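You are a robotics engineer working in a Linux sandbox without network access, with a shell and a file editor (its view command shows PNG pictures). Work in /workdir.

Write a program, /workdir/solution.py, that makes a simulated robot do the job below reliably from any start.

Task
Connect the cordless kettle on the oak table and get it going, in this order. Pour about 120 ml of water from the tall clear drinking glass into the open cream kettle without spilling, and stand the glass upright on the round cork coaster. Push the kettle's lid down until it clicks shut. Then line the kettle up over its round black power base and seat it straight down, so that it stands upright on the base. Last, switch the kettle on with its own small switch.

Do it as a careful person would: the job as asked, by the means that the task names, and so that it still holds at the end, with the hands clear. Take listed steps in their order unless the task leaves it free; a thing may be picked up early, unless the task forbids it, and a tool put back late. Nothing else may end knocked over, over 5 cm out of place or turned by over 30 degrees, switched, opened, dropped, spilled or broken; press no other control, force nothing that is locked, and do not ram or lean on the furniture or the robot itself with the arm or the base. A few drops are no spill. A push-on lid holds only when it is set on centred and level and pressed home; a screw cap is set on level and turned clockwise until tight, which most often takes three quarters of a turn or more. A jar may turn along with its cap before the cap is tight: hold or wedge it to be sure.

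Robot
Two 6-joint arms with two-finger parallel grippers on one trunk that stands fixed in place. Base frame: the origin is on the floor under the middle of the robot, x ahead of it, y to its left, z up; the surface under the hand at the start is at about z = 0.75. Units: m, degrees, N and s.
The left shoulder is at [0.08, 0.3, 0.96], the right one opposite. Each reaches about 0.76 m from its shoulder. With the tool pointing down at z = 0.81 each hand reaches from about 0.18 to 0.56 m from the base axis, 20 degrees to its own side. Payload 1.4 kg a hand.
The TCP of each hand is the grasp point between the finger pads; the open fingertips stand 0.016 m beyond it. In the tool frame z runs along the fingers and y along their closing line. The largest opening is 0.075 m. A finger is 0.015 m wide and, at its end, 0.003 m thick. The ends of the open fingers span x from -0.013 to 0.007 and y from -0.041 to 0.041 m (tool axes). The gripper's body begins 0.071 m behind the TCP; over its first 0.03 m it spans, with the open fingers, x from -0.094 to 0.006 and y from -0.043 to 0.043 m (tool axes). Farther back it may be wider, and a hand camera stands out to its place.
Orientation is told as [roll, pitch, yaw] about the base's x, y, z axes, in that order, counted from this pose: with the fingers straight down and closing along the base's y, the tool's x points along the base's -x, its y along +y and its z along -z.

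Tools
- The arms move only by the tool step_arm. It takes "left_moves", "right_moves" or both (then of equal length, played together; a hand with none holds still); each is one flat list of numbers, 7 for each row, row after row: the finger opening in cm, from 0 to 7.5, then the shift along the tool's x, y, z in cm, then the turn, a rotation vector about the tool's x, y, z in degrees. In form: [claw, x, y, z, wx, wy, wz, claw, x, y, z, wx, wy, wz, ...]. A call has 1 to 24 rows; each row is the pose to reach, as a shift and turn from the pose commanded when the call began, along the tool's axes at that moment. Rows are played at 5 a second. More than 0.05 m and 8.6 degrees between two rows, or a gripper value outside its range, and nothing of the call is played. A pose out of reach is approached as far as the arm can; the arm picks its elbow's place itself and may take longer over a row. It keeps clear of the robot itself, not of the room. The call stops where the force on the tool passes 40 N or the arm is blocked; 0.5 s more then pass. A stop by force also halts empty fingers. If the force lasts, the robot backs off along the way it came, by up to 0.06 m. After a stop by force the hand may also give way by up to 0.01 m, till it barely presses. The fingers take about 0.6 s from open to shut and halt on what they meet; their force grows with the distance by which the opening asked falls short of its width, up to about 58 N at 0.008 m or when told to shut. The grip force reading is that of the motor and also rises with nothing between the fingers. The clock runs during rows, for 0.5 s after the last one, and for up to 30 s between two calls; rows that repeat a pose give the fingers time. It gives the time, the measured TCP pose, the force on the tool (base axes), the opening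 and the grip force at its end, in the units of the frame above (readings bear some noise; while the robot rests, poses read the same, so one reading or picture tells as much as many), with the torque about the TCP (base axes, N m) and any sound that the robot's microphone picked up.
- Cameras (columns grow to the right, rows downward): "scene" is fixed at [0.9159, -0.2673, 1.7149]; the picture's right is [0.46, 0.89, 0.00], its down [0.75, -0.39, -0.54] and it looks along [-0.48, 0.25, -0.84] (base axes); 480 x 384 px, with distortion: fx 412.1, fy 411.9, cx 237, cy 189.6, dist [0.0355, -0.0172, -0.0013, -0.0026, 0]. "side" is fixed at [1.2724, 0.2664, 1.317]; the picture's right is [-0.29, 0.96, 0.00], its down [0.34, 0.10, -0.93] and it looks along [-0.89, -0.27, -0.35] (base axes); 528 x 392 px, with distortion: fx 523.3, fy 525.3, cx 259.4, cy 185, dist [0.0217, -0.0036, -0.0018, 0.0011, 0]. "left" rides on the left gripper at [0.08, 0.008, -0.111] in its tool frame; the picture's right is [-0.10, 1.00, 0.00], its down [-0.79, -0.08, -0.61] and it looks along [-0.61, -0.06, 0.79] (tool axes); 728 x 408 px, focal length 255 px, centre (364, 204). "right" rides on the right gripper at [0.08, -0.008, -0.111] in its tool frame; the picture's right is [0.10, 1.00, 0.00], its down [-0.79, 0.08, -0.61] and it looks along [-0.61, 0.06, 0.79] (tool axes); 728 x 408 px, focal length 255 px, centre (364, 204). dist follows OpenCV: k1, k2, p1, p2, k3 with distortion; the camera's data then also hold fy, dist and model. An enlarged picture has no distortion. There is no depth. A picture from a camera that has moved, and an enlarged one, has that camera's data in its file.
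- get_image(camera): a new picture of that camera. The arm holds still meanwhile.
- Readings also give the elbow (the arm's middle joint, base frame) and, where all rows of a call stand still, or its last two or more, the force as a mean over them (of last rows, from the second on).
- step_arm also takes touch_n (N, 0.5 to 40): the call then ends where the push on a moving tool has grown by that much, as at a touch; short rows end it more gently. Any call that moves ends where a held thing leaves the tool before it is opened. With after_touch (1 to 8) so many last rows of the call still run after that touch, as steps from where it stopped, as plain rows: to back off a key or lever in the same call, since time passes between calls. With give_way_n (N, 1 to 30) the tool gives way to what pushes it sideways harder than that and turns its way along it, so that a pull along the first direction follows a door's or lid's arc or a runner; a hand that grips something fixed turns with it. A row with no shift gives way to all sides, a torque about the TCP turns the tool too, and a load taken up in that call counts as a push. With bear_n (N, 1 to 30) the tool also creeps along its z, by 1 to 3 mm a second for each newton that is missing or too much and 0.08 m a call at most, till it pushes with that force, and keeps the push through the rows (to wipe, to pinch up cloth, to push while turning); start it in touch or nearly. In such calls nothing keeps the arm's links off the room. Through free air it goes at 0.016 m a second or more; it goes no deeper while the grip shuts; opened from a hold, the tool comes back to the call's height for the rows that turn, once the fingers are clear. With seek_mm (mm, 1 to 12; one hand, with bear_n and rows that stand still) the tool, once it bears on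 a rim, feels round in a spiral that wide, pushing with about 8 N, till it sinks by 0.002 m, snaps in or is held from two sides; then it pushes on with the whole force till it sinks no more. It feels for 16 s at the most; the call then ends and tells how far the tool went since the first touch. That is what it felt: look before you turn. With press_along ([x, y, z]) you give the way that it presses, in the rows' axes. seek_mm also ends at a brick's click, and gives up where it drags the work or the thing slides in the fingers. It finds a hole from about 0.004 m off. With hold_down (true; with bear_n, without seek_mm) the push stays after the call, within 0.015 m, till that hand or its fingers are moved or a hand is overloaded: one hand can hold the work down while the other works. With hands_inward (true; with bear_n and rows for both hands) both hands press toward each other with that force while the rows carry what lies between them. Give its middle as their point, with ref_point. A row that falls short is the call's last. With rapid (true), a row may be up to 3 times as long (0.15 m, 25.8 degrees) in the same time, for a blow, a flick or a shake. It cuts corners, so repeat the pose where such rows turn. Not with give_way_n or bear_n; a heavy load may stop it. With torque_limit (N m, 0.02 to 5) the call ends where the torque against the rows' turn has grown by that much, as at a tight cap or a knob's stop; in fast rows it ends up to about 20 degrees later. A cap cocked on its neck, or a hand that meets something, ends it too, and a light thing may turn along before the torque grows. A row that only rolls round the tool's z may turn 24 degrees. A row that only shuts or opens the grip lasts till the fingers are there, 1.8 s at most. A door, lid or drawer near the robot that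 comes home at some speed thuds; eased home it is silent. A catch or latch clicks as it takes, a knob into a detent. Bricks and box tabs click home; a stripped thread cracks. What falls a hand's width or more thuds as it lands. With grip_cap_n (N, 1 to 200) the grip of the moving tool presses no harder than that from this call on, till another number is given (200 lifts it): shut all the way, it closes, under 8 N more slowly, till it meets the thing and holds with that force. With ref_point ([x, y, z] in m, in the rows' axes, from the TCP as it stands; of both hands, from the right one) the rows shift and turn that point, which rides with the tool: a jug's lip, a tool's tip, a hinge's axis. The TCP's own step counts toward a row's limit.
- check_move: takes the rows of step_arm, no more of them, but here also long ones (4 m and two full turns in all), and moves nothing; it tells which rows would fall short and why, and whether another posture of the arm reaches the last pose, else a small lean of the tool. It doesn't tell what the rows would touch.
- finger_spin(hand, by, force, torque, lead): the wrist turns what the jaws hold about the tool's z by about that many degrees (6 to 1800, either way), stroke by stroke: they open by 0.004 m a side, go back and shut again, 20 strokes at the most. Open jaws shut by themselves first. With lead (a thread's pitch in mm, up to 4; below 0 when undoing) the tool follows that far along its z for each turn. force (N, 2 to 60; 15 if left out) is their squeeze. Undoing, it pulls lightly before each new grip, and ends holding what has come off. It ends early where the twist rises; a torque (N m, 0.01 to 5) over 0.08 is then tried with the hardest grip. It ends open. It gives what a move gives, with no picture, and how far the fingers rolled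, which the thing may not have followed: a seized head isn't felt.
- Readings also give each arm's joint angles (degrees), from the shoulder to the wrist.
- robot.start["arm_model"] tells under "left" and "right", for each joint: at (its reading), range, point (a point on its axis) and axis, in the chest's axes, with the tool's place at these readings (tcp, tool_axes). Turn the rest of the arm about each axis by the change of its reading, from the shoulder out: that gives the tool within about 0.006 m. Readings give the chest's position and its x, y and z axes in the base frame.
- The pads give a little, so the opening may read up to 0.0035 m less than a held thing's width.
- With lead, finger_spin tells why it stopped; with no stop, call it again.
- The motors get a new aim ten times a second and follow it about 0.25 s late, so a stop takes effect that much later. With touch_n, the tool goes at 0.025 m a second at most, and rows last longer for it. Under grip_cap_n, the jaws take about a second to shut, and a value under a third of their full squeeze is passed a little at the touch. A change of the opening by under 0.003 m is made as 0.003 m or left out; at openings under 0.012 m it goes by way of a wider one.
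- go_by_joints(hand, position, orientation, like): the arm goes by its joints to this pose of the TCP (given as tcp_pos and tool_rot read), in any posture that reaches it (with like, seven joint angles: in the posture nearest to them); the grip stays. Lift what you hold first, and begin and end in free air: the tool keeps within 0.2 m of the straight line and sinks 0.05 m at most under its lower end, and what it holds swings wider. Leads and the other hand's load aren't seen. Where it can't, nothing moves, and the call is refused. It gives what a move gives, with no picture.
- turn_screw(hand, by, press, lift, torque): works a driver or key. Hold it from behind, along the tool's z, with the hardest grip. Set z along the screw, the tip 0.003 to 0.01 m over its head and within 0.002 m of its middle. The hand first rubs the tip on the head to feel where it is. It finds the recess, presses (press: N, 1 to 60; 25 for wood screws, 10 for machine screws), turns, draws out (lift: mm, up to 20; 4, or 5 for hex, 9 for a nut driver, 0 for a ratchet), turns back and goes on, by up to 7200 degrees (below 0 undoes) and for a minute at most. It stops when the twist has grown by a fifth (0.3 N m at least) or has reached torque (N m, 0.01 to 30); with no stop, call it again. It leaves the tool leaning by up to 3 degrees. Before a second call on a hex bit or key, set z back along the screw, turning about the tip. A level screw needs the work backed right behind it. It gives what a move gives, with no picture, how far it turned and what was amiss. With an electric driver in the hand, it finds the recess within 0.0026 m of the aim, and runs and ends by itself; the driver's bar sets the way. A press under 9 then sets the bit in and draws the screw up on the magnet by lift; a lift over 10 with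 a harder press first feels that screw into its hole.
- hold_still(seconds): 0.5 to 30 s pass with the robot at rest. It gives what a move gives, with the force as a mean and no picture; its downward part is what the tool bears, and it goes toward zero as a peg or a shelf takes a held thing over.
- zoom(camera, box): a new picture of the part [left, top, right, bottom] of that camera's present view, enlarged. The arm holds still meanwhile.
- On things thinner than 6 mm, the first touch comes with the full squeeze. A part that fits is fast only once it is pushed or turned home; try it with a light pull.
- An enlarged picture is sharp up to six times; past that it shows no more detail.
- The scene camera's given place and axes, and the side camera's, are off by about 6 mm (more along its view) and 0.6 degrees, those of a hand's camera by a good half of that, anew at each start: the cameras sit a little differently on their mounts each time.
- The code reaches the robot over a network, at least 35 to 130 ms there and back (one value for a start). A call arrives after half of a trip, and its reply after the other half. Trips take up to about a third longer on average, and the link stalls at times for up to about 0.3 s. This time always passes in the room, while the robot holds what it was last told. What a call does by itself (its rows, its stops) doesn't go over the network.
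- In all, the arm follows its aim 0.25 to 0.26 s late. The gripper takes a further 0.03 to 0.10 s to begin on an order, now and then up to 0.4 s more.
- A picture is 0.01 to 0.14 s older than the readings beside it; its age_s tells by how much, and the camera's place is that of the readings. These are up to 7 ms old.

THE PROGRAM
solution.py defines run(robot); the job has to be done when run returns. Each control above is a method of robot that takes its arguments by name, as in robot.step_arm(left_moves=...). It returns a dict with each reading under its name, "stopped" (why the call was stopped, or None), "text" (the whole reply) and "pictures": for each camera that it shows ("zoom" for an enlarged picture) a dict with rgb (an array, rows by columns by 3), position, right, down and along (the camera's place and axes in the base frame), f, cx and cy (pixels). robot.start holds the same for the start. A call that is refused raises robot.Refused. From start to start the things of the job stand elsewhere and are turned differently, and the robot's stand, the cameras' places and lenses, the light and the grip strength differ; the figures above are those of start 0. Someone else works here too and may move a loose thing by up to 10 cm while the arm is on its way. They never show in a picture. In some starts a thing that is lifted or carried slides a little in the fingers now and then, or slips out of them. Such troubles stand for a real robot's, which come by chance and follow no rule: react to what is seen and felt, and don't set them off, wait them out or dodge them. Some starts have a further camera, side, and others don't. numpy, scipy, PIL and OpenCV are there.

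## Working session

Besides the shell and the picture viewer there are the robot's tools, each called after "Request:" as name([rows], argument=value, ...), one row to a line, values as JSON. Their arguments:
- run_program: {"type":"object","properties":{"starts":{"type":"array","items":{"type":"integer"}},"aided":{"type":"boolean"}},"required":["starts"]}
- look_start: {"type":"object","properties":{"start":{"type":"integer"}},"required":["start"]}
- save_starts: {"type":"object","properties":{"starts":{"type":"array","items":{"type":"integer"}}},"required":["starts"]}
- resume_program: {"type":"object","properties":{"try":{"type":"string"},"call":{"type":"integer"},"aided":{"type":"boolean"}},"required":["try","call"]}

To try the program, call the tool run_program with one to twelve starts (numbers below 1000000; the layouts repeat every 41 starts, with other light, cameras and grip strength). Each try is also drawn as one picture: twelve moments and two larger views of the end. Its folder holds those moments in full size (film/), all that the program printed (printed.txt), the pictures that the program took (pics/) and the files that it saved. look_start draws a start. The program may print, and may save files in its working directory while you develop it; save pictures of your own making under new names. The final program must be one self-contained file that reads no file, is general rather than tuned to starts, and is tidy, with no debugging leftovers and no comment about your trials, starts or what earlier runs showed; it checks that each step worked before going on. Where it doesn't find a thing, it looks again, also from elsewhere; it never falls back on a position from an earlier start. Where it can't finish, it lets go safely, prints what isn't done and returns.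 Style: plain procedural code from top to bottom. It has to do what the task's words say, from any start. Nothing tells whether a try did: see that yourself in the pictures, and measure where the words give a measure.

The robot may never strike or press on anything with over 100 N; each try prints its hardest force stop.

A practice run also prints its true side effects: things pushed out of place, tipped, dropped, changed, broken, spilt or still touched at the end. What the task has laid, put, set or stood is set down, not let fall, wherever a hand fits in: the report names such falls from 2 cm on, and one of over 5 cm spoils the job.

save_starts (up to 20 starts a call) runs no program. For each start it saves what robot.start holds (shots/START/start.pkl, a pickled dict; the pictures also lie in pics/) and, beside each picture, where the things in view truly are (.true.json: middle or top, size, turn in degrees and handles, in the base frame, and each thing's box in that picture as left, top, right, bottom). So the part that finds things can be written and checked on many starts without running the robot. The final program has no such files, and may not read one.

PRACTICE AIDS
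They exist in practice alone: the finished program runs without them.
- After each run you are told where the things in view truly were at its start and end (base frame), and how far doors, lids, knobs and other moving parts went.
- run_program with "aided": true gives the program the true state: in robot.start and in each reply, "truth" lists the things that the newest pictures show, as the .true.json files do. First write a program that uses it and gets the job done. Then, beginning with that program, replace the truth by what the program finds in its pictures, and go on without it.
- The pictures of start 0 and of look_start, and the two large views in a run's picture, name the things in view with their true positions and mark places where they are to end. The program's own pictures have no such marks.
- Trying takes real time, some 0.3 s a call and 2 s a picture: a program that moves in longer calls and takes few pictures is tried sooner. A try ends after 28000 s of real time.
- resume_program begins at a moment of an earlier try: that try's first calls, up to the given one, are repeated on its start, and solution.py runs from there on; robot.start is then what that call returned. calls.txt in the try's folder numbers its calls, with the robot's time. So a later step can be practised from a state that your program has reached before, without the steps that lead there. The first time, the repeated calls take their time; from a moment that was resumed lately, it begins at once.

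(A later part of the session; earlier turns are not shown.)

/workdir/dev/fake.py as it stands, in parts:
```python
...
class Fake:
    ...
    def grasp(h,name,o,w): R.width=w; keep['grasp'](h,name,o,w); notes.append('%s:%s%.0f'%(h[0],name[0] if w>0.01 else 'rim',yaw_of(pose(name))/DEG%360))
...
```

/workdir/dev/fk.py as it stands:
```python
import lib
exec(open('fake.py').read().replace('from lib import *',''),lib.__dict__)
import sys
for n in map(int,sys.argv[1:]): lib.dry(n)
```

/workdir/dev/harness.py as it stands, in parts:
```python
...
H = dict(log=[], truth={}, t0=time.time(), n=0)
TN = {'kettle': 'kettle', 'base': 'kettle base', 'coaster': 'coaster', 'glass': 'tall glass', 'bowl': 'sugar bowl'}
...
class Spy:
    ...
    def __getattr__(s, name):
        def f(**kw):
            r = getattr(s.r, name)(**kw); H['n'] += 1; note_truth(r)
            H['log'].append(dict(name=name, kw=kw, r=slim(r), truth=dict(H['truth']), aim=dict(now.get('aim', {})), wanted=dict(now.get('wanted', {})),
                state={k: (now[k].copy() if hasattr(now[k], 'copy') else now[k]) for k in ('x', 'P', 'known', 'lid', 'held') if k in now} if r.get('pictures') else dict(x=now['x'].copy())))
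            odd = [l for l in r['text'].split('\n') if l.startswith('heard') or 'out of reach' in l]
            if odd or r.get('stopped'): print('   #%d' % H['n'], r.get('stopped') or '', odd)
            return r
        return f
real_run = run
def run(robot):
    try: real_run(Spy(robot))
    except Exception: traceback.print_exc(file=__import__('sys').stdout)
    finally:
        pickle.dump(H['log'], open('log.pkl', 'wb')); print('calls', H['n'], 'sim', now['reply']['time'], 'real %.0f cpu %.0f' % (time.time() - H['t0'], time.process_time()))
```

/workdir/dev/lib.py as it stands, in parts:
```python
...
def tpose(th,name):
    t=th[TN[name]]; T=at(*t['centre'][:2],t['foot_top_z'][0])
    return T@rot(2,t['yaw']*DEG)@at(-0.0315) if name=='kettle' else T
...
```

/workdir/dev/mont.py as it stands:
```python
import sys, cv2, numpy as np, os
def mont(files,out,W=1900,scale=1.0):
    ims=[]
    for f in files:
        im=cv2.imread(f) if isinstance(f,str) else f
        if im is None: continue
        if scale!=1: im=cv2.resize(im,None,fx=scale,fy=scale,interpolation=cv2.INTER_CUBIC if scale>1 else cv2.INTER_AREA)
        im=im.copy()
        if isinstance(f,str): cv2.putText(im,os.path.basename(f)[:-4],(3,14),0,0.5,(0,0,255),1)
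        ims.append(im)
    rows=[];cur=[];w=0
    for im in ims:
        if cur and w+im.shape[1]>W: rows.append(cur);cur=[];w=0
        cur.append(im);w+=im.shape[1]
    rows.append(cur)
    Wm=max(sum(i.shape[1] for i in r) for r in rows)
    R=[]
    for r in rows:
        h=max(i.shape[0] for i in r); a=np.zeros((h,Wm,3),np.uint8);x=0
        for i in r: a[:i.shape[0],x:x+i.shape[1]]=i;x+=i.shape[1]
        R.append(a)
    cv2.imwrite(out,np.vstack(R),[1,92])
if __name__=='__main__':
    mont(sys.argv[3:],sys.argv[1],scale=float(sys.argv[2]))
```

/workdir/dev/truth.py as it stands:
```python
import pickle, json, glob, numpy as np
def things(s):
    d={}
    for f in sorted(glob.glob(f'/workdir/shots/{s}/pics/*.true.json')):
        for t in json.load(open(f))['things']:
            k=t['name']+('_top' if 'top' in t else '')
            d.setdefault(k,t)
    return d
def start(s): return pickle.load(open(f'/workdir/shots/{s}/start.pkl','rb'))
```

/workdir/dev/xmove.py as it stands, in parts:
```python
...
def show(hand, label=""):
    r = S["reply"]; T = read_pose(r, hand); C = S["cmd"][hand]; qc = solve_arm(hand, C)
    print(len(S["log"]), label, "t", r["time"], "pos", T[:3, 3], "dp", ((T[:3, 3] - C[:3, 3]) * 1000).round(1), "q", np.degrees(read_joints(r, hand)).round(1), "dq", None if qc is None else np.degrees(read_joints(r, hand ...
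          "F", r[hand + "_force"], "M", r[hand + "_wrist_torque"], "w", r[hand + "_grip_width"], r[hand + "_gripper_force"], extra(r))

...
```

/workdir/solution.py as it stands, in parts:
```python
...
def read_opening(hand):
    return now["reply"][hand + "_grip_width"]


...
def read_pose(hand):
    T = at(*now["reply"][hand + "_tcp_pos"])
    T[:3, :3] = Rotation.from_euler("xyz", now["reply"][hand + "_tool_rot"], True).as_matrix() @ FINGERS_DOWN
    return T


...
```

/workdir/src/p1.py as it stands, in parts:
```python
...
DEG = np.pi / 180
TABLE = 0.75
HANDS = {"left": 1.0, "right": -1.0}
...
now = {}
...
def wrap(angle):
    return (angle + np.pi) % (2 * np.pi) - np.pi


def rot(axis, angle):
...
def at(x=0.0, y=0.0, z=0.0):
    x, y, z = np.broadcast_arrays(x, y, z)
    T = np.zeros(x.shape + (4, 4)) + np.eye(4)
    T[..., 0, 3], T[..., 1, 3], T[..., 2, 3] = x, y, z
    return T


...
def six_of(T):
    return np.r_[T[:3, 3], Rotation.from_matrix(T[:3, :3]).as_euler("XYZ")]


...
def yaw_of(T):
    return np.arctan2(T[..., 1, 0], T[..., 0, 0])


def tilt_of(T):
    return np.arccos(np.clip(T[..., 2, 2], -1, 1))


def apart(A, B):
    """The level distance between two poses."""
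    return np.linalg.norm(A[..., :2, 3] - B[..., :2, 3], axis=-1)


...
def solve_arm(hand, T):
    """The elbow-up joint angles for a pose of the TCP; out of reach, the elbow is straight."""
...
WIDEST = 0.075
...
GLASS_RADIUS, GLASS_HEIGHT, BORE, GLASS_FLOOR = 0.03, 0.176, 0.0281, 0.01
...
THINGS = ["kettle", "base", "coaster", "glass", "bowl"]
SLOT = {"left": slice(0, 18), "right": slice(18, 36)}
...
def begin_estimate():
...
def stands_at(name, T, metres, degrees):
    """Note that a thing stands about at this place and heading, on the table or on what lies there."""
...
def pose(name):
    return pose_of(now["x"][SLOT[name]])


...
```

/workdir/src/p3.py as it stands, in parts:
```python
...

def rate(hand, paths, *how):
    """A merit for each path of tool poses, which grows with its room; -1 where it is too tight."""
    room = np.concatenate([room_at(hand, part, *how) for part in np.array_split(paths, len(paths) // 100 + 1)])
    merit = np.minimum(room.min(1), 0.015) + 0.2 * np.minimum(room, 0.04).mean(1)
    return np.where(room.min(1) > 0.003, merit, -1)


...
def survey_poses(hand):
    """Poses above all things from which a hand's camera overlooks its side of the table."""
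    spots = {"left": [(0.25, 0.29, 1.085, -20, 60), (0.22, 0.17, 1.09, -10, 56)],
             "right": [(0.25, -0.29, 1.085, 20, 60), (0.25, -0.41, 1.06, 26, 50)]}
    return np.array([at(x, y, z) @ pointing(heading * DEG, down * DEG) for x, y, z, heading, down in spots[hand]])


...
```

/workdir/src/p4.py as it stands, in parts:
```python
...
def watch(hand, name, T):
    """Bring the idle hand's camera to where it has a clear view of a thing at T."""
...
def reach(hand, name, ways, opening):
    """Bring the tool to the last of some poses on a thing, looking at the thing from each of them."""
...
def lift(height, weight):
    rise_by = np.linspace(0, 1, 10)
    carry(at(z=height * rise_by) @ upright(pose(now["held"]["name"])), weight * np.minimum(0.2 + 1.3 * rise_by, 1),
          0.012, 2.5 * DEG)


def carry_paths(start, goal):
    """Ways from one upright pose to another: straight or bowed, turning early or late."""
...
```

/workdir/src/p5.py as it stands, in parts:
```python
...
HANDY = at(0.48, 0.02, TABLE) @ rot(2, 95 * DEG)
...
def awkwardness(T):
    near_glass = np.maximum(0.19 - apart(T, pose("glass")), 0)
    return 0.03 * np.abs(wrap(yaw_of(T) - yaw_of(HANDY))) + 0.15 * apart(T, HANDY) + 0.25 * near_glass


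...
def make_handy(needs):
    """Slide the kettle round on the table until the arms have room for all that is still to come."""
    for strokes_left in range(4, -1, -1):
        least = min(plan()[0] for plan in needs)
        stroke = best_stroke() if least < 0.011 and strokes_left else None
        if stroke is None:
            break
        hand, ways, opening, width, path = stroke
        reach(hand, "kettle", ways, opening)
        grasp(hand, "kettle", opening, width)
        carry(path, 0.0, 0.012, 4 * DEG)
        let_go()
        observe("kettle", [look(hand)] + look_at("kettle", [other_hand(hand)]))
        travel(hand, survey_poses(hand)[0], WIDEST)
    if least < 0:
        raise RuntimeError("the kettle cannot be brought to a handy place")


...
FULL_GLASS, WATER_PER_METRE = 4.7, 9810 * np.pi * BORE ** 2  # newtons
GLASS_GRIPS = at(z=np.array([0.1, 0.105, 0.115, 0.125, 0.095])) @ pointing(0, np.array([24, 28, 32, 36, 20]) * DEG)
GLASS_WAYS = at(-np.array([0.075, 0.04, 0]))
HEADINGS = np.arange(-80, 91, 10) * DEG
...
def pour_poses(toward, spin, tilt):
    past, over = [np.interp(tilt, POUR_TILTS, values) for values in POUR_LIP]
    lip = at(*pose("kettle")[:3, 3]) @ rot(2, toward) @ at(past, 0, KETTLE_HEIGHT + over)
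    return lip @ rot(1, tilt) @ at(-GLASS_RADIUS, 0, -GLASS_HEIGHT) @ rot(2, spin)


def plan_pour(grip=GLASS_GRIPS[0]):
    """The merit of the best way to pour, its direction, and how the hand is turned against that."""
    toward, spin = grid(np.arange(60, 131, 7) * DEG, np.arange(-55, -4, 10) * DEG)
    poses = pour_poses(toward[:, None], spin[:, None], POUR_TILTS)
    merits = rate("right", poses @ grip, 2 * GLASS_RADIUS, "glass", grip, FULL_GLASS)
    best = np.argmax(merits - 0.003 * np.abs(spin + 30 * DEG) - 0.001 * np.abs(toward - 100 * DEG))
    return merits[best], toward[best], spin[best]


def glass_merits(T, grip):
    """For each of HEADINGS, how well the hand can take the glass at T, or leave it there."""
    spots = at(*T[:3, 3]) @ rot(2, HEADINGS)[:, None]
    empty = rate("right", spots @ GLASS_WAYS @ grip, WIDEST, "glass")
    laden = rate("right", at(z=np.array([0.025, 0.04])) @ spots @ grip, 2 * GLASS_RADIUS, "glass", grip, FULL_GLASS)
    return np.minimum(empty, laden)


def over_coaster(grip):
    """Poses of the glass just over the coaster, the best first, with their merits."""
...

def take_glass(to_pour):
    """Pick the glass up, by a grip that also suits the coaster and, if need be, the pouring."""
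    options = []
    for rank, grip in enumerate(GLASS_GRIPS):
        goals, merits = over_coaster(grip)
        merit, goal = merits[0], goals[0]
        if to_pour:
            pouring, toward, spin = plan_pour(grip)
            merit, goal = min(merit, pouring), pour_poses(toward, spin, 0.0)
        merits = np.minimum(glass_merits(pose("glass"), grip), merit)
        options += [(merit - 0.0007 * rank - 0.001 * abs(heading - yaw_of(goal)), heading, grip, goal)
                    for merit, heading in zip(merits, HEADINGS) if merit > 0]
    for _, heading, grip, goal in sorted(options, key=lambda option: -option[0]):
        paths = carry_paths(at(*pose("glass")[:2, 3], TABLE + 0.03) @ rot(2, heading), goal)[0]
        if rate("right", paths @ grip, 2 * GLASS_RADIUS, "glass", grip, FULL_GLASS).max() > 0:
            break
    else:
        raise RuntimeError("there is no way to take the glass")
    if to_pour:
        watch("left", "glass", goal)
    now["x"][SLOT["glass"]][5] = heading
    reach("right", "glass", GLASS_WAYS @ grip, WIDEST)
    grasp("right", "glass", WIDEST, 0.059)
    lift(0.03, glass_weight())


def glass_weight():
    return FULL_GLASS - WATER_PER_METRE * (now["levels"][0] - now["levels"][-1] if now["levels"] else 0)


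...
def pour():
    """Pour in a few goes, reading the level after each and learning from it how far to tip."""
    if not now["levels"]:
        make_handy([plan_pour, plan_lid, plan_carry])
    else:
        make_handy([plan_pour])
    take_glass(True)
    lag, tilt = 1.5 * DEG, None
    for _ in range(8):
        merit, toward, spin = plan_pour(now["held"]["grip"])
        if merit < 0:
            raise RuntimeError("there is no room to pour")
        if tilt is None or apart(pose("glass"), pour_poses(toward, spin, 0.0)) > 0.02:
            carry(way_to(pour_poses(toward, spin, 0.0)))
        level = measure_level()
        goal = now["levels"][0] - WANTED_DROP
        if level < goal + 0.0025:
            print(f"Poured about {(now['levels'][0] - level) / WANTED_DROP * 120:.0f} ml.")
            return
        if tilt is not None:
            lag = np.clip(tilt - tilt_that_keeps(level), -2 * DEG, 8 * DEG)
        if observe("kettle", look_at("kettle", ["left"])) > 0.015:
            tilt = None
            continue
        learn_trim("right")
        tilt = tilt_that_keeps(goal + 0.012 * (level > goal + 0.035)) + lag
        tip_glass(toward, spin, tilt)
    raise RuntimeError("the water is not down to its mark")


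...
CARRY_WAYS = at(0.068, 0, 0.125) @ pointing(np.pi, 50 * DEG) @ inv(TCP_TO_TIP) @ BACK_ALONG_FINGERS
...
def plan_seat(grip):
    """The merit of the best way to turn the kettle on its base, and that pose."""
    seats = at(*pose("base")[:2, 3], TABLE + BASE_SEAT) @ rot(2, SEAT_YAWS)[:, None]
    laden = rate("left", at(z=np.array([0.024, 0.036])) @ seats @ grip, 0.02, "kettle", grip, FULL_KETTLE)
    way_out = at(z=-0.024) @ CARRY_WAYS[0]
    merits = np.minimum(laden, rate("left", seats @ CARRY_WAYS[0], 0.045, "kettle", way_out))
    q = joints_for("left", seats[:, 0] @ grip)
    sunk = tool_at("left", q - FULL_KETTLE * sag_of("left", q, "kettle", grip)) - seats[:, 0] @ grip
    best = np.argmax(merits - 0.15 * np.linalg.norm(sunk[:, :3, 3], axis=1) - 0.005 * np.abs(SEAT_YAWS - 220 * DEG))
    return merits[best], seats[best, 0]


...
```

```bash
cd /workdir/dev; cat > tm.py <<'E'
from lib import *
for s in (22,26,31):
    now['reply']=dict(start(s)); begin_estimate(); th=things(s); now.update(wall=0.53,held=None,levels=[])
    for k in THINGS: stands_at(k,tpose(th,k),0,0)
    for h in HANDS:
        q=solve_arm(h,survey_poses(h)[0]); g=HANDS[h]; now['reply'][h+'_joint angles']=list(np.degrees([-g*q[0],q[1],0,q[2],q[3],g*q[4]+np.pi/2,-g*q[5]]))
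    print(s,{k:pose(k)[:2,3] for k in THINGS},yaw_of(pose('kettle'))/DEG)
    for g in GLASS_GRIPS:
        print(' '.join('%2d'%max(m*1000,0) for m in glass_merits(pose('glass'),g)),'|',' '.join('%2d'%max(m*1000,0) for m in glass_merits(pose('coaster')@at(z=0.006),g)),'|',round(plan_pour(g)[0]*1000))
E
python tm.py
```

```text
22 {'kettle': array([ 0.474, -0.042]), 'base': array([0.424, 0.23 ]), 'coaster': array([ 0.506, -0.332]), 'glass': array([ 0.371, -0.224]), 'bowl': array([ 0.38, -0.36])} 81.0
 0  0  0  0 21 20  6  0  0  0  0  0  8  6  0  0  0  0 |  0  0  0  0  0  0  0  0  0  0  0  0  0  0  0  0  0  0 | 21
 0  0  0 12 19 18  0  0  0  0  0  0 16 12  5  0  0  0 |  0  0  0  0  0  0  0  0  0  0  0  0  0  0  0  0  0  0 | 18
 0  0  0 20 21 20 19 19  5  0  0 10 19 18 16  0  0  0 |  0  0  0  0  0  0  0  0  0  0  0  0  0  0  0  0  0  0 | 11
 0  0  0 21 21 21 21 21 20 17 18 20 20 20 19 14 10  0 |  0  7  0  0  0  0  0  9 17 17 17 17  0  0  0  0  0  0 | -1000
 0  0  0  0 20 19  8  0  0  0  0  0  0  0  0  0  0  0 |  0  0  0  0  0  0  0  0  0  0  0  0  0  0  0  0  0  0 | 21
26 {'kettle': array([ 0.462, -0.098]), 'base': array([0.484, 0.281]), 'coaster': array([ 0.58 , -0.305]), 'glass': array([ 0.441, -0.289]), 'bowl': array([ 0.43, -0.41])} 109.0
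 0  0  0 14 20 21 20  9  0  0 18  9  0  0  0  0  0  0 |  0  0  0  0  0  0  0  0  0  0  0  0  0  0  0  0  0  0 | 20
 0  0  0 14 18 19 19 18 14 17 17 14  0  0  0  0  0  0 |  0  0  0  0  0  0  0  0  0  0  0  0  0  0  0  0  0  0 | 17
 0  0  0 13 20 21 21 21 20 20 19 17 10  7  0  0  0  0 |  0  0  0  0  0  0  0  0  0  0  0  0  0  0  0  0  0  0 | -1000
 0  0  0 17 21 21 21 21 21 21 20 19 19 12  0  0  0  0 |  0  0  0  0  0  0  0  0  0  0  0  7 16  0  0  0  0  0 | -1000
 0  0  0  9 20 20 19  0  0  0 10  0  0  0  0  0  0  0 |  0  0  0  0  0  0  0  0  0  0  0  0  0  0  0  0  0  0 | 21
31 {'kettle': array([ 0.525, -0.107]), 'base': array([0.531, 0.311]), 'coaster': array([ 0.712, -0.152]), 'glass': array([ 0.502, -0.3  ]), 'bowl': array([ 0.53, -0.41])} 95.0
 0  0  0 16 20 21 21 21 21 20 20 19  0  0  0  0  0  0 |  0  0  0  0  0  0  0  0  0  0  0  0  0 21  0  0  0  0 | 21
 0  0  0 16 19 19 19 19 19 19 18 17  8  0  0  0  0  0 |  0  0  0  0  0  0  0  0  0  0  0  0  0 21  0  0  0  0 | 18
 0  0  0 18 21 21 21 21 21 21 20 19 18  0  0  0  0  0 |  0  0  0  0  0  0  0  0  0  0  0  0  0  0  0  0  0  0 | 10
 0  0  0 18 21 21 21 21 21 21 21 20 19  0  0  0  0  0 |  0  0  0  0  0  0  0  0  0  0  0  0  0  0  0  0  0  0 | -1000
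 0  0  0 15 20 20 20 20 20 20 20 15  0  0  0  0  0  0 |  0  0  0  0  0  0  0  0  0  0  0  0  0 11 20  0  0  0 | 21
```

```bash
cd /workdir; python - <<'E'
s=open('src/p3.py').read()
s=s.replace('''def rate(hand, paths, *how):''','''def supposing(name, T, plan, *arguments):
    """What a plan gives if a thing stood at T."""
    kept, now["x"] = now["x"], now["x"].copy()
    now["x"][SLOT[name]] = six_of(T)
    result = plan(*arguments)
    now["x"] = kept
    return result


def rate(hand, paths, *how):''')
open('src/p3.py','w').write(s)
s=open('src/p5.py').read()
s=s.replace('''empty = rate("right", spots @ GLASS_WAYS @ grip, WIDEST, "glass")''','''empty = supposing("glass", T, rate, "right", spots @ GLASS_WAYS @ grip, WIDEST, "glass")''')
s=s.replace('''    way_out = at(z=-0.024) @ CARRY_WAYS[0]
    merits = np.minimum(laden, rate("left", seats @ CARRY_WAYS[0], 0.045, "kettle", way_out))
''','''    empty = [supposing("kettle", seat, rate, "left", (seat @ CARRY_WAYS)[None], 0.045, "kettle") for seat in seats[:, 0]]
    merits = np.minimum(laden, np.ravel(empty))
''')
a=s.index('def take_glass'); b=s.index('def glass_weight')
s=s[:a]+'''def plan_glass(to_pour=True):
    """The merit, heading and grip for taking the glass, such that they suit the coaster and the pouring too."""
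    options = []
    for rank, grip in enumerate(GLASS_GRIPS):
        goals, merits = over_coaster(grip)
        merit, goal = merits[0], goals[0]
        if to_pour:
            pouring, toward, spin = plan_pour(grip)
            merit, goal = min(merit, pouring), pour_poses(toward, spin, 0.0)
        merits = np.minimum(glass_merits(pose("glass"), grip), merit + 0.003)
        options += [(merit - 0.0007 * rank - 0.001 * abs(heading - yaw_of(goal)), heading, grip, goal)
                    for merit, heading in zip(merits, HEADINGS) if merit > 0]
    for option in sorted(options, key=lambda option: -option[0]):
        _, heading, grip, goal = option
        paths = carry_paths(at(*pose("glass")[:2, 3], TABLE + 0.03) @ rot(2, heading), goal)[0]
        if rate("right", paths @ grip, 2 * GLASS_RADIUS, "glass", grip, FULL_GLASS).max() > 0:
            return option
    return -1, None, None, None


def take_glass(to_pour):
    merit, heading, grip, goal = plan_glass(to_pour)
    if merit < 0:
        raise RuntimeError("there is no way to take the glass")
    watch("left", "glass", goal)
    now["x"][SLOT["glass"]][5] = heading
    reach("right", "glass", GLASS_WAYS @ grip, WIDEST)
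    grasp("right", "glass", WIDEST, 0.059)
    lift(0.03, glass_weight())


'''+s[b:]
s=s.replace('''    if not now["levels"]:
        make_handy([plan_pour, plan_lid, plan_carry])
    else:
        make_handy([plan_pour])
''','''    make_handy([plan_glass, plan_lid, plan_carry])
''')
s=s.replace("def plan_pour(grip=GLASS_GRIPS[0]):","def plan_pour(grip):")
s=s.replace('''    near_glass = np.maximum(0.19 - apart(T, pose("glass")), 0)
    return 0.03 * np.abs(wrap(yaw_of(T) - yaw_of(HANDY))) + 0.15 * apart(T, HANDY) + 0.25 * near_glass''','''    crowding = sum(np.maximum(0.19 - apart(T, pose(name)), 0) for name in ("glass", "coaster"))
    return 0.03 * np.abs(wrap(yaw_of(T) - yaw_of(HANDY))) + 0.15 * apart(T, HANDY) + 0.25 * crowding''')
s=s.replace("least < 0.011 and","least < 0.012 and")
open('src/p5.py','w').write(s)
E
cd dev; export OMP_NUM_THREADS=1 OPENBLAS_NUM_THREADS=1; (python fk.py $(seq 0 19) > o1.txt 2>&1 & python fk.py $(seq 20 39) > o2.txt 2>&1; wait); cat o1.txt o2.txt | sed 's/\[122 ml.\] //; s/|.*//' | cut -c1-200
```

```text
 0 r:g0 pour 130 -55 m19 >10 l:k136 >245 [OK] 
 1 l:rim0 >76 r:g40 pour 130 -55 m11 >360 l:k76 >230 [OK] 
 2 l:k174 >95 r:g310 pour 130 -45 m21 >20 l:k95 >220 [OK] 
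 3 l:rim3 >77 l:k77 >95 r:g50 pour 130 -45 m21 >340 l:k95 >250 [OK] 
 4 l:rim10 >78 r:g30 pour 109 -45 m21 >340 l:k78 >245 [OK] 
 5 l:rim7 >77 r:g50 pour 109 -45 m21 >20 l:k77 >235 [OK] 
 6 l:k174 >95 r:g40 pour 130 -45 m21 >330 l:k95 >230 [OK] 
 7 l:rim355 >75 l:k75 >95 r:g320 pour 130 -45 m21 >30 l:k95 >235 [OK] 
 8 l:k172 >95 r:g30 pour 130 -45 m21 >300 l:k95 >240 [OK] 
 9 l:rim357 >75 l:k75 >95 r:g60 pour 130 -45 m21 >350 l:k95 >230 [OK] 
10 l:k175 >95 r:g20 pour 130 -45 m21 >350 l:k95 >230 [OK] 
11 l:k169 >95 r:g340 pour 130 -45 m21 >350 l:k95 >230 [OK] 
12 l:k60 >95 r:g320 pour 130 -45 m21 >320 l:k95 >235 [OK] 
13 l:k186 >95 r:g50 pour 130 -45 m21 >350 l:k95 >230 [OK] 
14 l:rim351 >74 l:k74 >95 r:g0 pour 130 -45 m21 >320 l:k95 >250 [OK] 
15 l:k201 >95 r:g330 pour 130 -45 m21 >340 l:k95 >240 [OK] 
16 l:rim356 >75 l:k75 >95 r:g60 pour 130 -55 m18 >20 l:k95 >240 [OK] 
17 l:k200 >95 r:g320 pour 130 -45 m21 >350 l:k95 >225 [OK] 
18 l:k235 >123 r:g70 pour 130 -55 m17 >10 l:k123 >235 [OK] 
19 l:k35 >95 r:g50 pour 130 -55 m10 >10 l:k95 >240 [OK] 
20 l:rim278 >331 l:rim331 >70 l:k70 >95 r:g20 pour 130 -45 m21 >330 l:k95 >240 [OK] 
21 r:g40 pour 123 -45 m21 >340 l:k90 >230 [OK] 
22 r:g320 pour 116 -45 m21 >310 l:k81 >225 [OK] 
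23 r:g50 pour 123 -45 m21 >20 l:k90 >235 [OK] 
24 r:g70 pour 116 -45 m21 >60 l:k86 >250 [OK] 
25 l:rim10 >78 l:k78 >95 r:g50 pour 130 -45 m21 >10 l:k95 >245 [OK] 
26 r:g330 pour 130 -45 m20 >340 l:k109 >235 [OK] 
27 l:k252 >126 r:g60 pour 130 -55 m15 >330 l:k126 >235 [OK] 
28 r:g320 pour 116 -45 m21 >340 l:k84 >240 [OK] 
29 l:k197 >95 r:g50 pour 130 -55 m18 >360 l:k95 >240 [OK] 
30 l:rim358 >76 l:k76 >95 r:g60 pour 130 -45 m21 >320 l:k95 >255 [OK] 
31 r:g0 pour 123 -45 m21 >50 l:k95 >240 [OK] 
32 r:rim5 >95 r:g330 pour 130 -45 m21 >330 l:k95 >230 [OK] 
33 l:rim356 >75 l:k75 >95 r:g50 pour 130 -45 m21 >20 l:k95 >245 [OK] 
34 l:rim15 >79 r:g60 pour 109 -45 m21 >20 l:k79 >230 [OK] 
35 l:k189 >95 r:g50 pour 130 -45 m21 >330 l:k95 >230 [OK] 
36 l:rim352 >74 l:k74 >95 r:g340 pour 130 -45 m21 >60 l:k95 >250 [OK] 
37 l:rim342 >72 l:k72 >95 r:g310 pour 130 -45 m21 >310 l:k95 >235 [OK] 
38 l:rim270 >218 l:k218 >95 r:g60 pour 130 -45 m21 >10 l:k95 >250 [OK] 
39 r:g70 pour 130 -45 m21 >0 l:k103 >245 [OK] 
```

```bash
cd /workdir; df -h . | tail -1; python - <<'E'
s=open('dev/harness.py').read()
s=s.replace("if odd or r.get('stopped'): print('   #%d' % H['n'], r.get('stopped') or '', odd)","if odd or r.get('stopped'): say('!!', r.get('stopped') or '', odd)")
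s=s.replace("real_run = run","""TR = []
def say(*a): TR.append('#%d %.0fs ' % (H['n'], now['reply']['time']) + ' '.join(map(str, a)))
def terr(name):
    t = H['truth'].get(TN[name])
    if t is None or name not in now['known']: return ''
    c = (pose(name) @ (at(0.0315, 0, 0.1) if name == 'kettle' else at(z=0.088 * (name == 'glass'))))[:3, 3]
    return 'est %s y%.0f t%.1f | true err %s foot %.3f y%.0f t%.1f age %d' % (pose(name)[:3, 3], yaw_of(pose(name)) / DEG, tilt_of(pose(name)) / DEG, ((c - t['centre'])[:2] * 1000).round(), t['foot_top_z'][0], t['yaw'], t['tilt'], H['n'] - t['n'])
MER = []
def wrapf(fn, show):
    f = globals()[fn]
    def g(*a, **k):
        if fn in ('observe', 'observe_held', 'find', 'see_lid'): del MER[:]
        try: r = f(*a, **k)
        except Exception as e: say(fn, 'RAISED', repr(e)[:150], ' '.join(MER) if fn[0] == 'o' else ''); raise
        t = show(r, *a)
        if t is not None: say(fn, t)
        return r
    globals()[fn] = g
def gr(): g = now['held']['grip']; return 'grip %s down %.1f roll %.1f w %.4f' % ((g[:3, 3] * 1000).round(), -np.arcsin(g[2, 2]) / DEG, np.arcsin(g[2, 1]) / DEG, read_opening(now['held']['hand']))
wrapf('take_in', lambda r, v, n: MER.append('%s:%.2f' % (v['camera'][:2], r)) if n != 'fingers' else None)
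wrapf('find', lambda r, n, *a: '%s %s %s %s' % (n, r, ' '.join(MER[-8:]), terr(n)))
wrapf('observe', lambda r, n, *a: '%s %.0fmm %s %s' % (n, r * 1000, ' '.join(MER[:5]), terr(n)))
wrapf('observe_held', lambda r, *a: '%s %s %s' % (' '.join(MER), gr(), terr(now['held']['name'])))
wrapf('see_lid', lambda r, *a: '%.0f' % (now['lid'] / DEG))
wrapf('grasp', lambda r, h, n, *a: '%s %s %s' % (h, n, gr()))
wrapf('let_go', lambda r: '')
wrapf('learn_trim', lambda r, h: '%.0fmm %s' % (r * 1000, (now['trim'][h] / DEG).round(1)))
wrapf('water_level', lambda r, v, *a: '%s %.1f clear %.2f' % (v['camera'], r[0] * 1000, r[1]))
wrapf('tip_glass', lambda r, *a: str((np.array(a) / DEG).round(1)))
wrapf('carry', lambda r, *a: 'W %.1f lag %.0fmm %s' % (now['held']['weight'], 1000 * np.linalg.norm(read_pose(now['held']['hand'])[:3, 3] - now['aim'][now['held']['hand']][:3, 3]), terr(now['held']['name'])))
wrapf('press_until_click', lambda r, *a: str(r))
real_run = run""")
s=s.replace("pickle.dump(H['log'], open('log.pkl', 'wb'));","pickle.dump(H['log'], open('log.pkl', 'wb')); open('trace.txt', 'w').write('\\n'.join(TR) + '\\n');")
open('dev/harness.py','w').write(s)
E
cat > dev/mk.sh <<'E'
#!/bin/bash
cd /workdir; if [ "$1" = final ]; then cat src/p[1-9].py > solution.py; else cat src/p[1-9].py "$@" dev/harness.py > solution.py; fi; python -c "import ast;ast.parse(open('solution.py').read())"; wc -l solution.py
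E
dev/mk.sh
```

```text
/dev/vda        252G  2.0G   80G   3% /
1709 solution.py
```

Request:
run_program(starts=[2,4], aided=true)

```text
start 2: the program ran to its end; ended at 228 s after 164 calls; force stops 0; side effects: none; picture: runs/017_start2/film.png
truly, at the start (base frame, m): tall glass middle [0.36, -0.29, 0.838], turned 146.0 degrees; kettle middle [0.509, -0.036, 0.848], turned 174.0 degrees; coaster middle [0.568, -0.219, 0.753], turned -8.0 degrees; kettle lid middle [0.487, -0.034, 1.006], turned to 81.8 degrees (shut 0.0, open 82.0); kettle base top [0.371, 0.207, 0.767], turned -6.0 degrees; kettle switch middle [0.495, 0.063, 0.772], turned to 0.0 degrees (shut 0.0, open 14.0); kettle base cord middle [0.424, 0.355, 0.783]; sugar bowl lid middle [0.38, -0.41, 0.826], turned 90.0 degrees; kettle plug middle [0.37, 0.458, 0.89], turned 0.0 degrees; sugar bowl middle [0.38, -0.41, 0.782], turned 90.0 degrees; kettle base middle [0.371, 0.207, 0.761], turned -6.0 degrees; iron plug middle [0.62, 0.458, 0.89], turned 0.0 degrees; upholstery button middle [0.625, -0.44, 0.758], turned 90.0 degrees; upholstery button middle [0.62, -0.55, 0.758], turned 90.0 degrees; upholstery button middle [0.67, -0.5, 0.758], turned 90.0 degrees; water jug middle [0.4, -0.65, 0.855], turned 120.0 degrees
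truly, at the end (base frame, m): tall glass middle [0.565, -0.219, 0.844], turned -142.0 degrees; kettle middle [0.35, 0.185, 0.864], turned -139.0 degrees; coaster middle [0.568, -0.219, 0.753], turned -8.0 degrees; kettle lid middle [0.371, 0.203, 0.965], turned to -0.0 degrees (shut 0.0, open 82.0); kettle base top [0.371, 0.207, 0.767], turned -6.0 degrees; kettle switch middle [0.27, 0.242, 0.779], turned to 14.0 degrees (shut 0.0, open 14.0); kettle plug middle [0.37, 0.458, 0.89], turned 0.0 degrees; sugar bowl lid middle [0.38, -0.41, 0.826], turned 90.0 degrees; sugar bowl middle [0.38, -0.41, 0.782], turned 90.0 degrees; kettle base cord middle [0.424, 0.355, 0.783]; kettle base middle [0.371, 0.207, 0.761], turned -6.0 degrees; iron plug middle [0.62, 0.458, 0.89], turned 0.0 degrees
truly, parts that move: kettle lid turns from 0 (shut) to 82 (open) degrees: 81.8 at the start, -0 to 81.8 on the way, -0 at the end; kettle switch turns from 0 (shut) to 14 (open) degrees: 0 at the start, 0 to 14 on the way, 14 at the end; iron heat dial turns from 0 (shut) to 270 (open) degrees: 0 at the start, 0 to 0 on the way, 0 at the end
Poured about 130 ml.
All steps are done.
calls 164 sim 227.5 real 661 cpu 33

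start 4: the program ran to its end; ended at 595 s after 350 calls; force stops 0; side effects: none; picture: runs/017_start4/film.png
truly, at the start (base frame, m): tall glass middle [0.568, -0.156, 0.838], turned 10.0 degrees; kettle middle [0.526, -0.002, 0.848], turned 10.0 degrees; coaster middle [0.668, -0.271, 0.753], turned 95.0 degrees; kettle lid middle [0.547, 0.003, 1.006], turned to 81.8 degrees (shut 0.0, open 82.0); kettle base top [0.491, 0.348, 0.767], turned 58.0 degrees; kettle switch middle [0.566, -0.093, 0.772], turned to 0.0 degrees (shut 0.0, open 14.0); sugar bowl lid middle [0.48, -0.36, 0.826], turned 90.0 degrees; sugar bowl middle [0.48, -0.36, 0.782], turned 90.0 degrees; kettle base middle [0.491, 0.348, 0.761], turned 58.0 degrees; kettle plug middle [0.47, 0.508, 0.89], turned 0.0 degrees; kettle base cord middle [0.448, 0.48, 0.776]; water jug middle [0.5, -0.6, 0.855], turned 120.0 degrees; upholstery button middle [0.725, -0.39, 0.758], turned 90.0 degrees; iron plug middle [0.72, 0.508, 0.89], turned 0.0 degrees; upholstery button middle [0.72, -0.5, 0.758], turned 90.0 degrees; upholstery button middle [0.77, -0.45, 0.758], turned 90.0 degrees
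truly, at the end (base frame, m): tall glass middle [0.443, -0.118, 0.838], turned 45.0 degrees; kettle middle [0.453, 0.051, 0.848], turned 76.0 degrees; coaster middle [0.668, -0.271, 0.753], turned 95.0 degrees; kettle lid middle [0.458, 0.072, 1.006], turned to 81.8 degrees (shut 0.0, open 82.0); kettle base top [0.491, 0.348, 0.767], turned 58.0 degrees; kettle switch middle [0.553, 0.051, 0.772], turned to 0.0 degrees (shut 0.0, open 14.0); kettle plug middle [0.47, 0.508, 0.89], turned 0.0 degrees; sugar bowl lid middle [0.48, -0.36, 0.826], turned 90.0 degrees; sugar bowl middle [0.48, -0.36, 0.782], turned 90.0 degrees; kettle base middle [0.491, 0.348, 0.761], turned 58.0 degrees; kettle base cord middle [0.448, 0.48, 0.776]
truly, parts that move: kettle lid turns from 0 (shut) to 82 (open) degrees: 81.8 at the start, 81.8 to 82 on the way, 81.8 at the end; kettle switch turns from 0 (shut) to 14 (open) degrees: 0 at the start, 0 to 0 on the way, 0 at the end
Trouble with pouring the water into the kettle: the fingers have missed the kettle.
Trouble with pouring the water into the kettle: the fingers have missed the kettle.
Trouble with pouring the water into the kettle: the water is not down to its mark.
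Trouble with pouring the water into the kettle: the glass is not seen in the hand.
Trouble with pouring the water into the kettle: the water is not down to its mark.
Not done: pouring the water into the kettle; standing the glass on the coaster; shutting the lid; seating the kettle on its base; switching the kettle on.
calls 350 sim 595.0 real 1503 cpu 117
```

```bash
cd /workdir; cut -c1-210 runs/017_start2/trace.txt
```

```text
#17 14s find kettle True sc:0.31 sc:0.30 le:0.30 ri:0.36 ri:0.39 si:0.33 si:0.30 est [ 0.541 -0.038  0.75 ] y174 t0.0 | true err [1. 1.] foot 0.750 y174 t0.0 age 0
#17 14s find base True sc:0.00 sc:0.27 le:0.34 ri:0.45 ri:0.39 si:0.00 si:0.42 est [0.374 0.209 0.75 ] y0 t0.0 | true err [3. 2.] foot 0.750 y-6 t0.0 age 0
#17 14s find coaster True sc:0.49 sc:0.52 le:0.00 ri:0.30 ri:0.20 si:0.33 si:0.40 est [ 0.569 -0.219  0.75 ] y0 t0.0 | true err [ 1. -0.] foot 0.750 y-8 t0.0 age 0
#17 14s find bowl True sc:0.42 sc:0.43 le:0.01 ri:0.59 ri:0.36 si:0.11 si:0.00 est [ 0.378 -0.412  0.75 ] y-0 t0.0 | true err [-2. -2.] foot 0.750 y90 t0.0 age 0
#17 14s find glass True sc:0.37 sc:0.28 le:0.02 ri:0.44 ri:0.59 si:0.31 si:0.00 est [ 0.358 -0.29   0.75 ] y0 t0.0 | true err [-2.  0.] foot 0.750 y146 t0.0 age 0
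#20 32s observe kettle 1mm le:0.28 est [ 0.541 -0.039  0.75 ] y174 t0.0 | true err [1. 0.] foot 0.750 y174 t0.0 age 0
#20 32s learn_trim 6mm [-1.   0.5  0.3 -0.7  1.1 -1. ]
#22 34s observe kettle 1mm le:0.37 est [ 0.541 -0.039  0.75 ] y174 t0.0 | true err [1. 1.] foot 0.750 y174 t0.0 age 0
#22 34s learn_trim 8mm [ 0.1  0.7 -0.5 -0.6  0.1  0. ]
#24 36s observe kettle 0mm le:0.37 est [ 0.541 -0.039  0.75 ] y174 t0.0 | true err [1. 1.] foot 0.750 y174 t0.0 age 0
#24 36s learn_trim 1mm [ 0.1  0.6 -0.7 -0.  -0.2 -0.1]
#26 38s grasp left kettle grip [119.   1. 111.] down 29.6 roll -0.1 w 0.0222
#27 44s carry W 0.0 lag 6mm est [0.478 0.016 0.748] y94 t0.4 | true err [1. 2.] foot 0.750 y96 t0.0 age 0
#30 48s let_go 
#32 48s observe kettle 5mm le:0.25 ri:0.40 est [0.478 0.014 0.75 ] y96 t0.0 | true err [0. 0.] foot 0.750 y96 t0.0 age 0
#36 59s observe glass 1mm ri:0.36 est [ 0.358 -0.291  0.75 ] y-50 t0.0 | true err [-2. -1.] foot 0.750 y146 t0.0 age 0
#36 59s learn_trim 2mm [ 0.3  0.3  0.1  0.5 -0.1  0.8]
#38 61s observe glass 0mm ri:0.37 est [ 0.357 -0.291  0.75 ] y-50 t0.0 | true err [-3. -1.] foot 0.750 y146 t0.0 age 0
#38 61s learn_trim 2mm [-0.   0.1 -0.   0.5 -0.2  0.6]
#40 63s observe glass 1mm ri:0.39 est [ 0.357 -0.291  0.75 ] y-50 t0.0 | true err [-3. -1.] foot 0.750 y146 t0.0 age 0
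#40 63s learn_trim 0mm [-0.2 -0.4  0.5 -0.8  0.3 -0.6]
#42 66s grasp right glass grip [-0. -1. 99.] down 23.8 roll -0.2 w 0.0588
#43 68s carry W 4.7 lag 22mm est [ 0.354 -0.293  0.775] y-50 t0.1 | true err [-3. -2.] foot 0.774 y147 t0.0 age 0
#45 75s carry W 4.7 lag 26mm est [ 0.553 -0.096  0.839] y78 t2.2 | true err [-6. 11.] foot 0.839 y-87 t1.0 age 0
#48 78s observe_held ri:0.47 le:0.51 grip [ 5. -1. 99.] down 22.8 roll 0.1 w 0.0588 est [ 0.553 -0.105  0.839] y78 t2.4 | true err [-7.  4.] foot 0.839 y-87 t1.0 age 0
#48 78s water_level left 16.0 clear -0.07
#49 78s water_level scene 83.2 clear 0.11
#50 78s water_level side 52.9 clear 0.03
#51 78s water_level right 0.0 clear -1.00
#52 78s observe kettle 1mm le:0.29 est [0.477 0.013 0.75 ] y96 t0.0 | true err [-0. -1.] foot 0.750 y96 t0.0 age 0
#52 78s learn_trim 12mm [ 0.6  1.5 -1.3  1.6  0.1 -0.4]
#53 83s carry W 4.7 lag 42mm est [ 0.585 -0.147  0.948] y52 t71.0 | true err [-4.  5.] foot 0.909 y-108 t70.0 age 0
#54 87s carry W 3.5 lag 36mm est [ 0.584 -0.148  0.98 ] y41 t83.3 | true err [-5.  5.] foot 0.941 y-127 t82.0 age 0
#56 94s carry W 3.5 lag 17mm est [ 0.546 -0.091  0.829] y79 t0.9 | true err [-3.  0.] foot 0.827 y-82 t2.0 age 0
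#56 94s tip_glass [123.  -45.   83.4]
#59 98s observe_held ri:0.00 le:0.39 grip [  5.  -1. 100.] down 23.0 roll -0.0 w 0.0584 est [ 0.545 -0.091  0.828] y79 t0.7 | true err [-3.  0.] foot 0.827 y-82 t2.0 age 0
#59 98s water_level left 20.6 clear -0.04
#60 98s water_level scene 45.1 clear 0.05
#61 98s water_level side 46.6 clear 0.12
#62 98s water_level right 0.0 clear -1.00
#63 98s observe kettle 0mm le:0.29 est [0.477 0.013 0.75 ] y96 t0.0 | true err [-0. -1.] foot 0.750 y96 t0.0 age 0
#63 98s learn_trim 6mm [-0.2  0.7  0.5 -0.8  0.6  0.8]
#64 104s carry W 3.5 lag 36mm est [ 0.605 -0.14   0.963] y53 t76.3 | true err [-4.  3.] foot 0.923 y-111 t75.0 age 0
#65 106s carry W 3.2 lag 36mm est [ 0.606 -0.139  0.985] y45 t84.4 | true err [-5.  4.] foot 0.943 y-125 t83.0 age 0
#67 114s carry W 3.2 lag 17mm est [ 0.56  -0.087  0.827] y85 t0.4 | true err [-3. -1.] foot 0.827 y-76 t2.0 age 0
#67 114s tip_glass [130.  -45.   85.9]
#70 118s observe_held ri:0.00 le:0.40 grip [ 5. -1. 99.] down 22.8 roll -0.2 w 0.0584 est [ 0.559 -0.086  0.828] y85 t0.7 | true err [-3.  1.] foot 0.826 y-76 t2.0 age 0
#70 118s water_level left 17.8 clear -0.11
#71 118s water_level scene 40.7 clear 0.07
#72 118s water_level side 42.6 clear 0.11
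#73 118s water_level right 0.0 clear -1.00
#74 118s observe kettle 0mm le:0.29 est [0.477 0.013 0.75 ] y96 t0.0 | true err [-0. -1.] foot 0.750 y96 t0.0 age 0
#74 118s learn_trim 2mm [-0.1  0.7 -0.1 -0.   0.6  0.1]
#75 123s carry W 3.2 lag 32mm est [ 0.588 -0.153  0.968] y45 t78.0 | true err [-4.  5.] foot 0.928 y-119 t77.0 age 0
#76 126s carry W 3.0 lag 32mm est [ 0.586 -0.153  0.992] y37 t86.5 | true err [-4.  4.] foot 0.953 y-136 t85.0 age 0
#78 133s carry W 3.0 lag 13mm est [ 0.55  -0.095  0.832] y78 t0.4 | true err [-1. -0.] foot 0.830 y-83 t1.0 age 0
#78 133s tip_glass [123.  -45.   87.5]
#81 137s observe_held ri:0.00 le:0.42 grip [ 4. -1. 99.] down 23.0 roll -0.4 w 0.0584 est [ 0.549 -0.094  0.831] y78 t0.1 | true err [-2.  0.] foot 0.829 y-83 t1.0 age 0
#81 137s water_level left 33.1 clear -0.05
#82 137s water_level scene 30.9 clear 0.07
#83 137s water_level side 33.4 clear 0.04
#84 137s water_level right 0.0 clear -1.00
#85 142s carry W 3.0 lag 32mm est [ 0.565 -0.218  0.768] y21 t1.0 | true err [-1. -0.] foot 0.763 y-140 t1.0 age 0
#87 142s observe_held ri:0.00 le:0.43 grip [  4.  -1. 101.] down 23.5 roll -0.4 w 0.0584 est [ 0.565 -0.216  0.764] y21 t0.8 | true err [-2.  0.] foot 0.763 y-140 t1.0 age 0
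#87 142s observe coaster 0mm ri:0.00 le:0.14 est [ 0.567 -0.22   0.75 ] y0 t0.0 | true err [-1. -1.] foot 0.750 y-8 t0.0 age 0
#87 142s learn_trim 10mm [-0.2 -0.6  0.4 -0.4 -0.2  0.4]
#88 144s carry W 0.0 lag 6mm est [ 0.562 -0.221  0.754] y20 t0.9 | true err [-3. -1.] foot 0.756 y-141 t1.0 age 0
#91 148s let_go 
#95 148s find coaster True ri:-0.20 le:-0.13 sc:-0.16 si:-0.08 ri:-0.04 le:-0.03 sc:0.32 si:0.14 est [ 0.565 -0.222  0.75 ] y0 t0.0 | true err [-3. -3.] foot 0.750 y-8 t0.0 age 0
#95 148s observe coaster 3mm ri:-0.03 le:-0.04 sc:0.32 si:0.14 sc:0.32 est [ 0.565 -0.222  0.75 ] y0 t0.0 | true err [-3. -3.] foot 0.750 y-8 t0.0 age 0
#95 148s observe glass 1mm ri:0.25 le:0.16 est [ 0.562 -0.22   0.756] y20 t0.0 | true err [-3. -1.] foot 0.756 y-142 t0.0 age 0
#101 154s observe kettle 1mm le:0.26 ri:0.41 sc:0.18 si:0.22 est [0.477 0.013 0.75 ] y96 t0.0 | true err [ 0. -0.] foot 0.750 y96 t0.0 age 0
#101 154s see_lid 82
#103 160s observe kettle 1mm le:0.30 est [0.478 0.013 0.75 ] y96 t0.0 | true err [ 0. -1.] foot 0.750 y96 t0.0 age 0
#103 160s learn_trim 2mm [ 0.2 -0.   0.6 -0.2 -0.6  0.1]
#105 162s observe kettle 2mm le:0.29 est [0.477 0.011 0.75 ] y96 t0.0 | true err [-0. -2.] foot 0.750 y96 t0.0 age 0
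#105 162s learn_trim 5mm [-0.2  0.4  0.7 -0.8  0.2 -0.6]
#107 164s !!  ['heard: click']
#113 170s observe kettle 2mm le:0.09 ri:0.39 sc:0.23 si:0.17 est [0.478 0.013 0.75 ] y96 t0.0 | true err [ 0. -1.] foot 0.750 y96 t0.0 age 0
#113 170s see_lid 0
#115 174s observe base 2mm ri:0.38 est [0.371 0.206 0.75 ] y-0 t0.0 | true err [ 0. -1.] foot 0.750 y-6 t0.0 age 0
#120 176s find kettle True le:0.00 sc:0.18 si:0.14 ri:0.39 est [0.477 0.013 0.75 ] y95 t0.0 | true err [ 0. -1.] foot 0.750 y96 t0.0 age 0
#120 176s observe kettle 1mm le:0.00 sc:0.18 si:0.14 ri:0.39 est [0.477 0.013 0.75 ] y95 t0.0 | true err [ 0. -1.] foot 0.750 y96 t0.0 age 0
#120 176s learn_trim 4mm [-0.2  0.2  0.3 -0.1  0.3 -0.2]
#125 179s find kettle True le:0.03 sc:0.15 si:0.12 ri:0.40 est [0.477 0.013 0.75 ] y95 t0.0 | true err [ 0. -1.] foot 0.750 y96 t0.0 age 0
#125 179s observe kettle 0mm le:0.03 sc:0.15 si:0.12 ri:0.40 est [0.477 0.013 0.75 ] y95 t0.0 | true err [ 0. -1.] foot 0.750 y96 t0.0 age 0
#125 179s learn_trim 3mm [-0.3  0.8  0.   0.1  0.4  0.1]
#127 182s observe kettle 1mm le:0.11 est [0.477 0.012 0.75 ] y95 t0.0 | true err [ 0. -1.] foot 0.750 y96 t0.0 age 0
#127 182s learn_trim 1mm [-0.2  0.5  0.6 -0.7  0.4 -0.3]
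#131 187s grasp left kettle grip [ 78.   1. 133.] down 52.1 roll -0.9 w 0.0201
#132 190s carry W 11.3 lag 79mm est [0.474 0.014 0.776] y95 t1.3 | true err [ 1. -2.] foot 0.768 y96 t2.0 age 0
#134 190s observe_held le:0.15 ri:0.24 grip [ 79.   1. 134.] down 51.6 roll -1.0 w 0.0201 est [0.473 0.014 0.773] y95 t1.8 | true err [ 0. -2.] foot 0.769 y96 t2.0 age 0
#134 190s learn_trim 20mm [-0.3 -1.4 -0.8  0.9  0.4 -0.4]
#135 195s carry W 11.3 lag 49mm est [0.369 0.205 0.808] y-140 t0.6 | true err [2. 2.] foot 0.805 y-140 t1.0 age 0
#139 195s observe_held le:0.36 ri:0.42 sc:0.12 si:0.11 grip [ 79.   1. 134.] down 51.2 roll -0.7 w 0.0201 est [0.368 0.202 0.808] y-141 t1.3 | true err [1. 0.] foot 0.805 y-140 t1.0 age 0
#139 195s observe base 1mm le:0.00 ri:0.39 sc:0.16 si:0.32 est [0.372 0.207 0.75 ] y0 t0.0 | true err [ 1. -0.] foot 0.750 y-6 t0.0 age 0
#139 195s learn_trim 6mm [-0.1  0.  -0.9  0.2  0.9 -0.4]
#140 200s carry W 0.0 lag 10mm est [0.367 0.202 0.764] y-140 t1.2 | true err [-1.  1.] foot 0.766 y-140 t1.0 age 0
#144 200s observe_held le:0.46 ri:0.35 sc:0.25 si:0.17 grip [ 79.   1. 134.] down 51.8 roll -0.7 w 0.0201 est [0.369 0.202 0.766] y-140 t0.5 | true err [0. 0.] foot 0.766 y-140 t1.0 age 0
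#144 200s observe base 0mm le:0.13 ri:0.39 sc:0.19 si:0.29 est [0.372 0.207 0.75 ] y0 t0.0 | true err [ 1. -0.] foot 0.750 y-6 t0.0 age 0
#147 206s let_go 
#151 206s observe base 0mm le:0.19 ri:0.38 sc:0.21 si:0.29 est [0.372 0.207 0.75 ] y0 t0.0 | true err [ 1. -0.] foot 0.750 y-6 t0.0 age 0
#151 206s observe kettle 0mm le:0.35 ri:0.40 sc:0.11 si:0.19 est [0.369 0.202 0.766] y-140 t0.7 | true err [1. 0.] foot 0.766 y-140 t0.0 age 0
#155 214s observe kettle 2mm le:0.29 est [0.37  0.203 0.766] y-140 t0.6 | true err [-4. -1.] foot 0.766 y-139 t0.0 age 0
#155 214s learn_trim 2mm [ 0.2  0.1  0.3  0.1 -0.5  0.4]
#157 216s observe kettle 1mm le:0.39 est [0.37  0.204 0.765] y-140 t0.6 | true err [-3. -0.] foot 0.766 y-139 t0.0 age 0
#157 216s learn_trim 2mm [-0.   0.2 -0.   0.1 -0.5  0.2]
#160 220s !!  ['heard: click']
#160 221s press_until_click True
```

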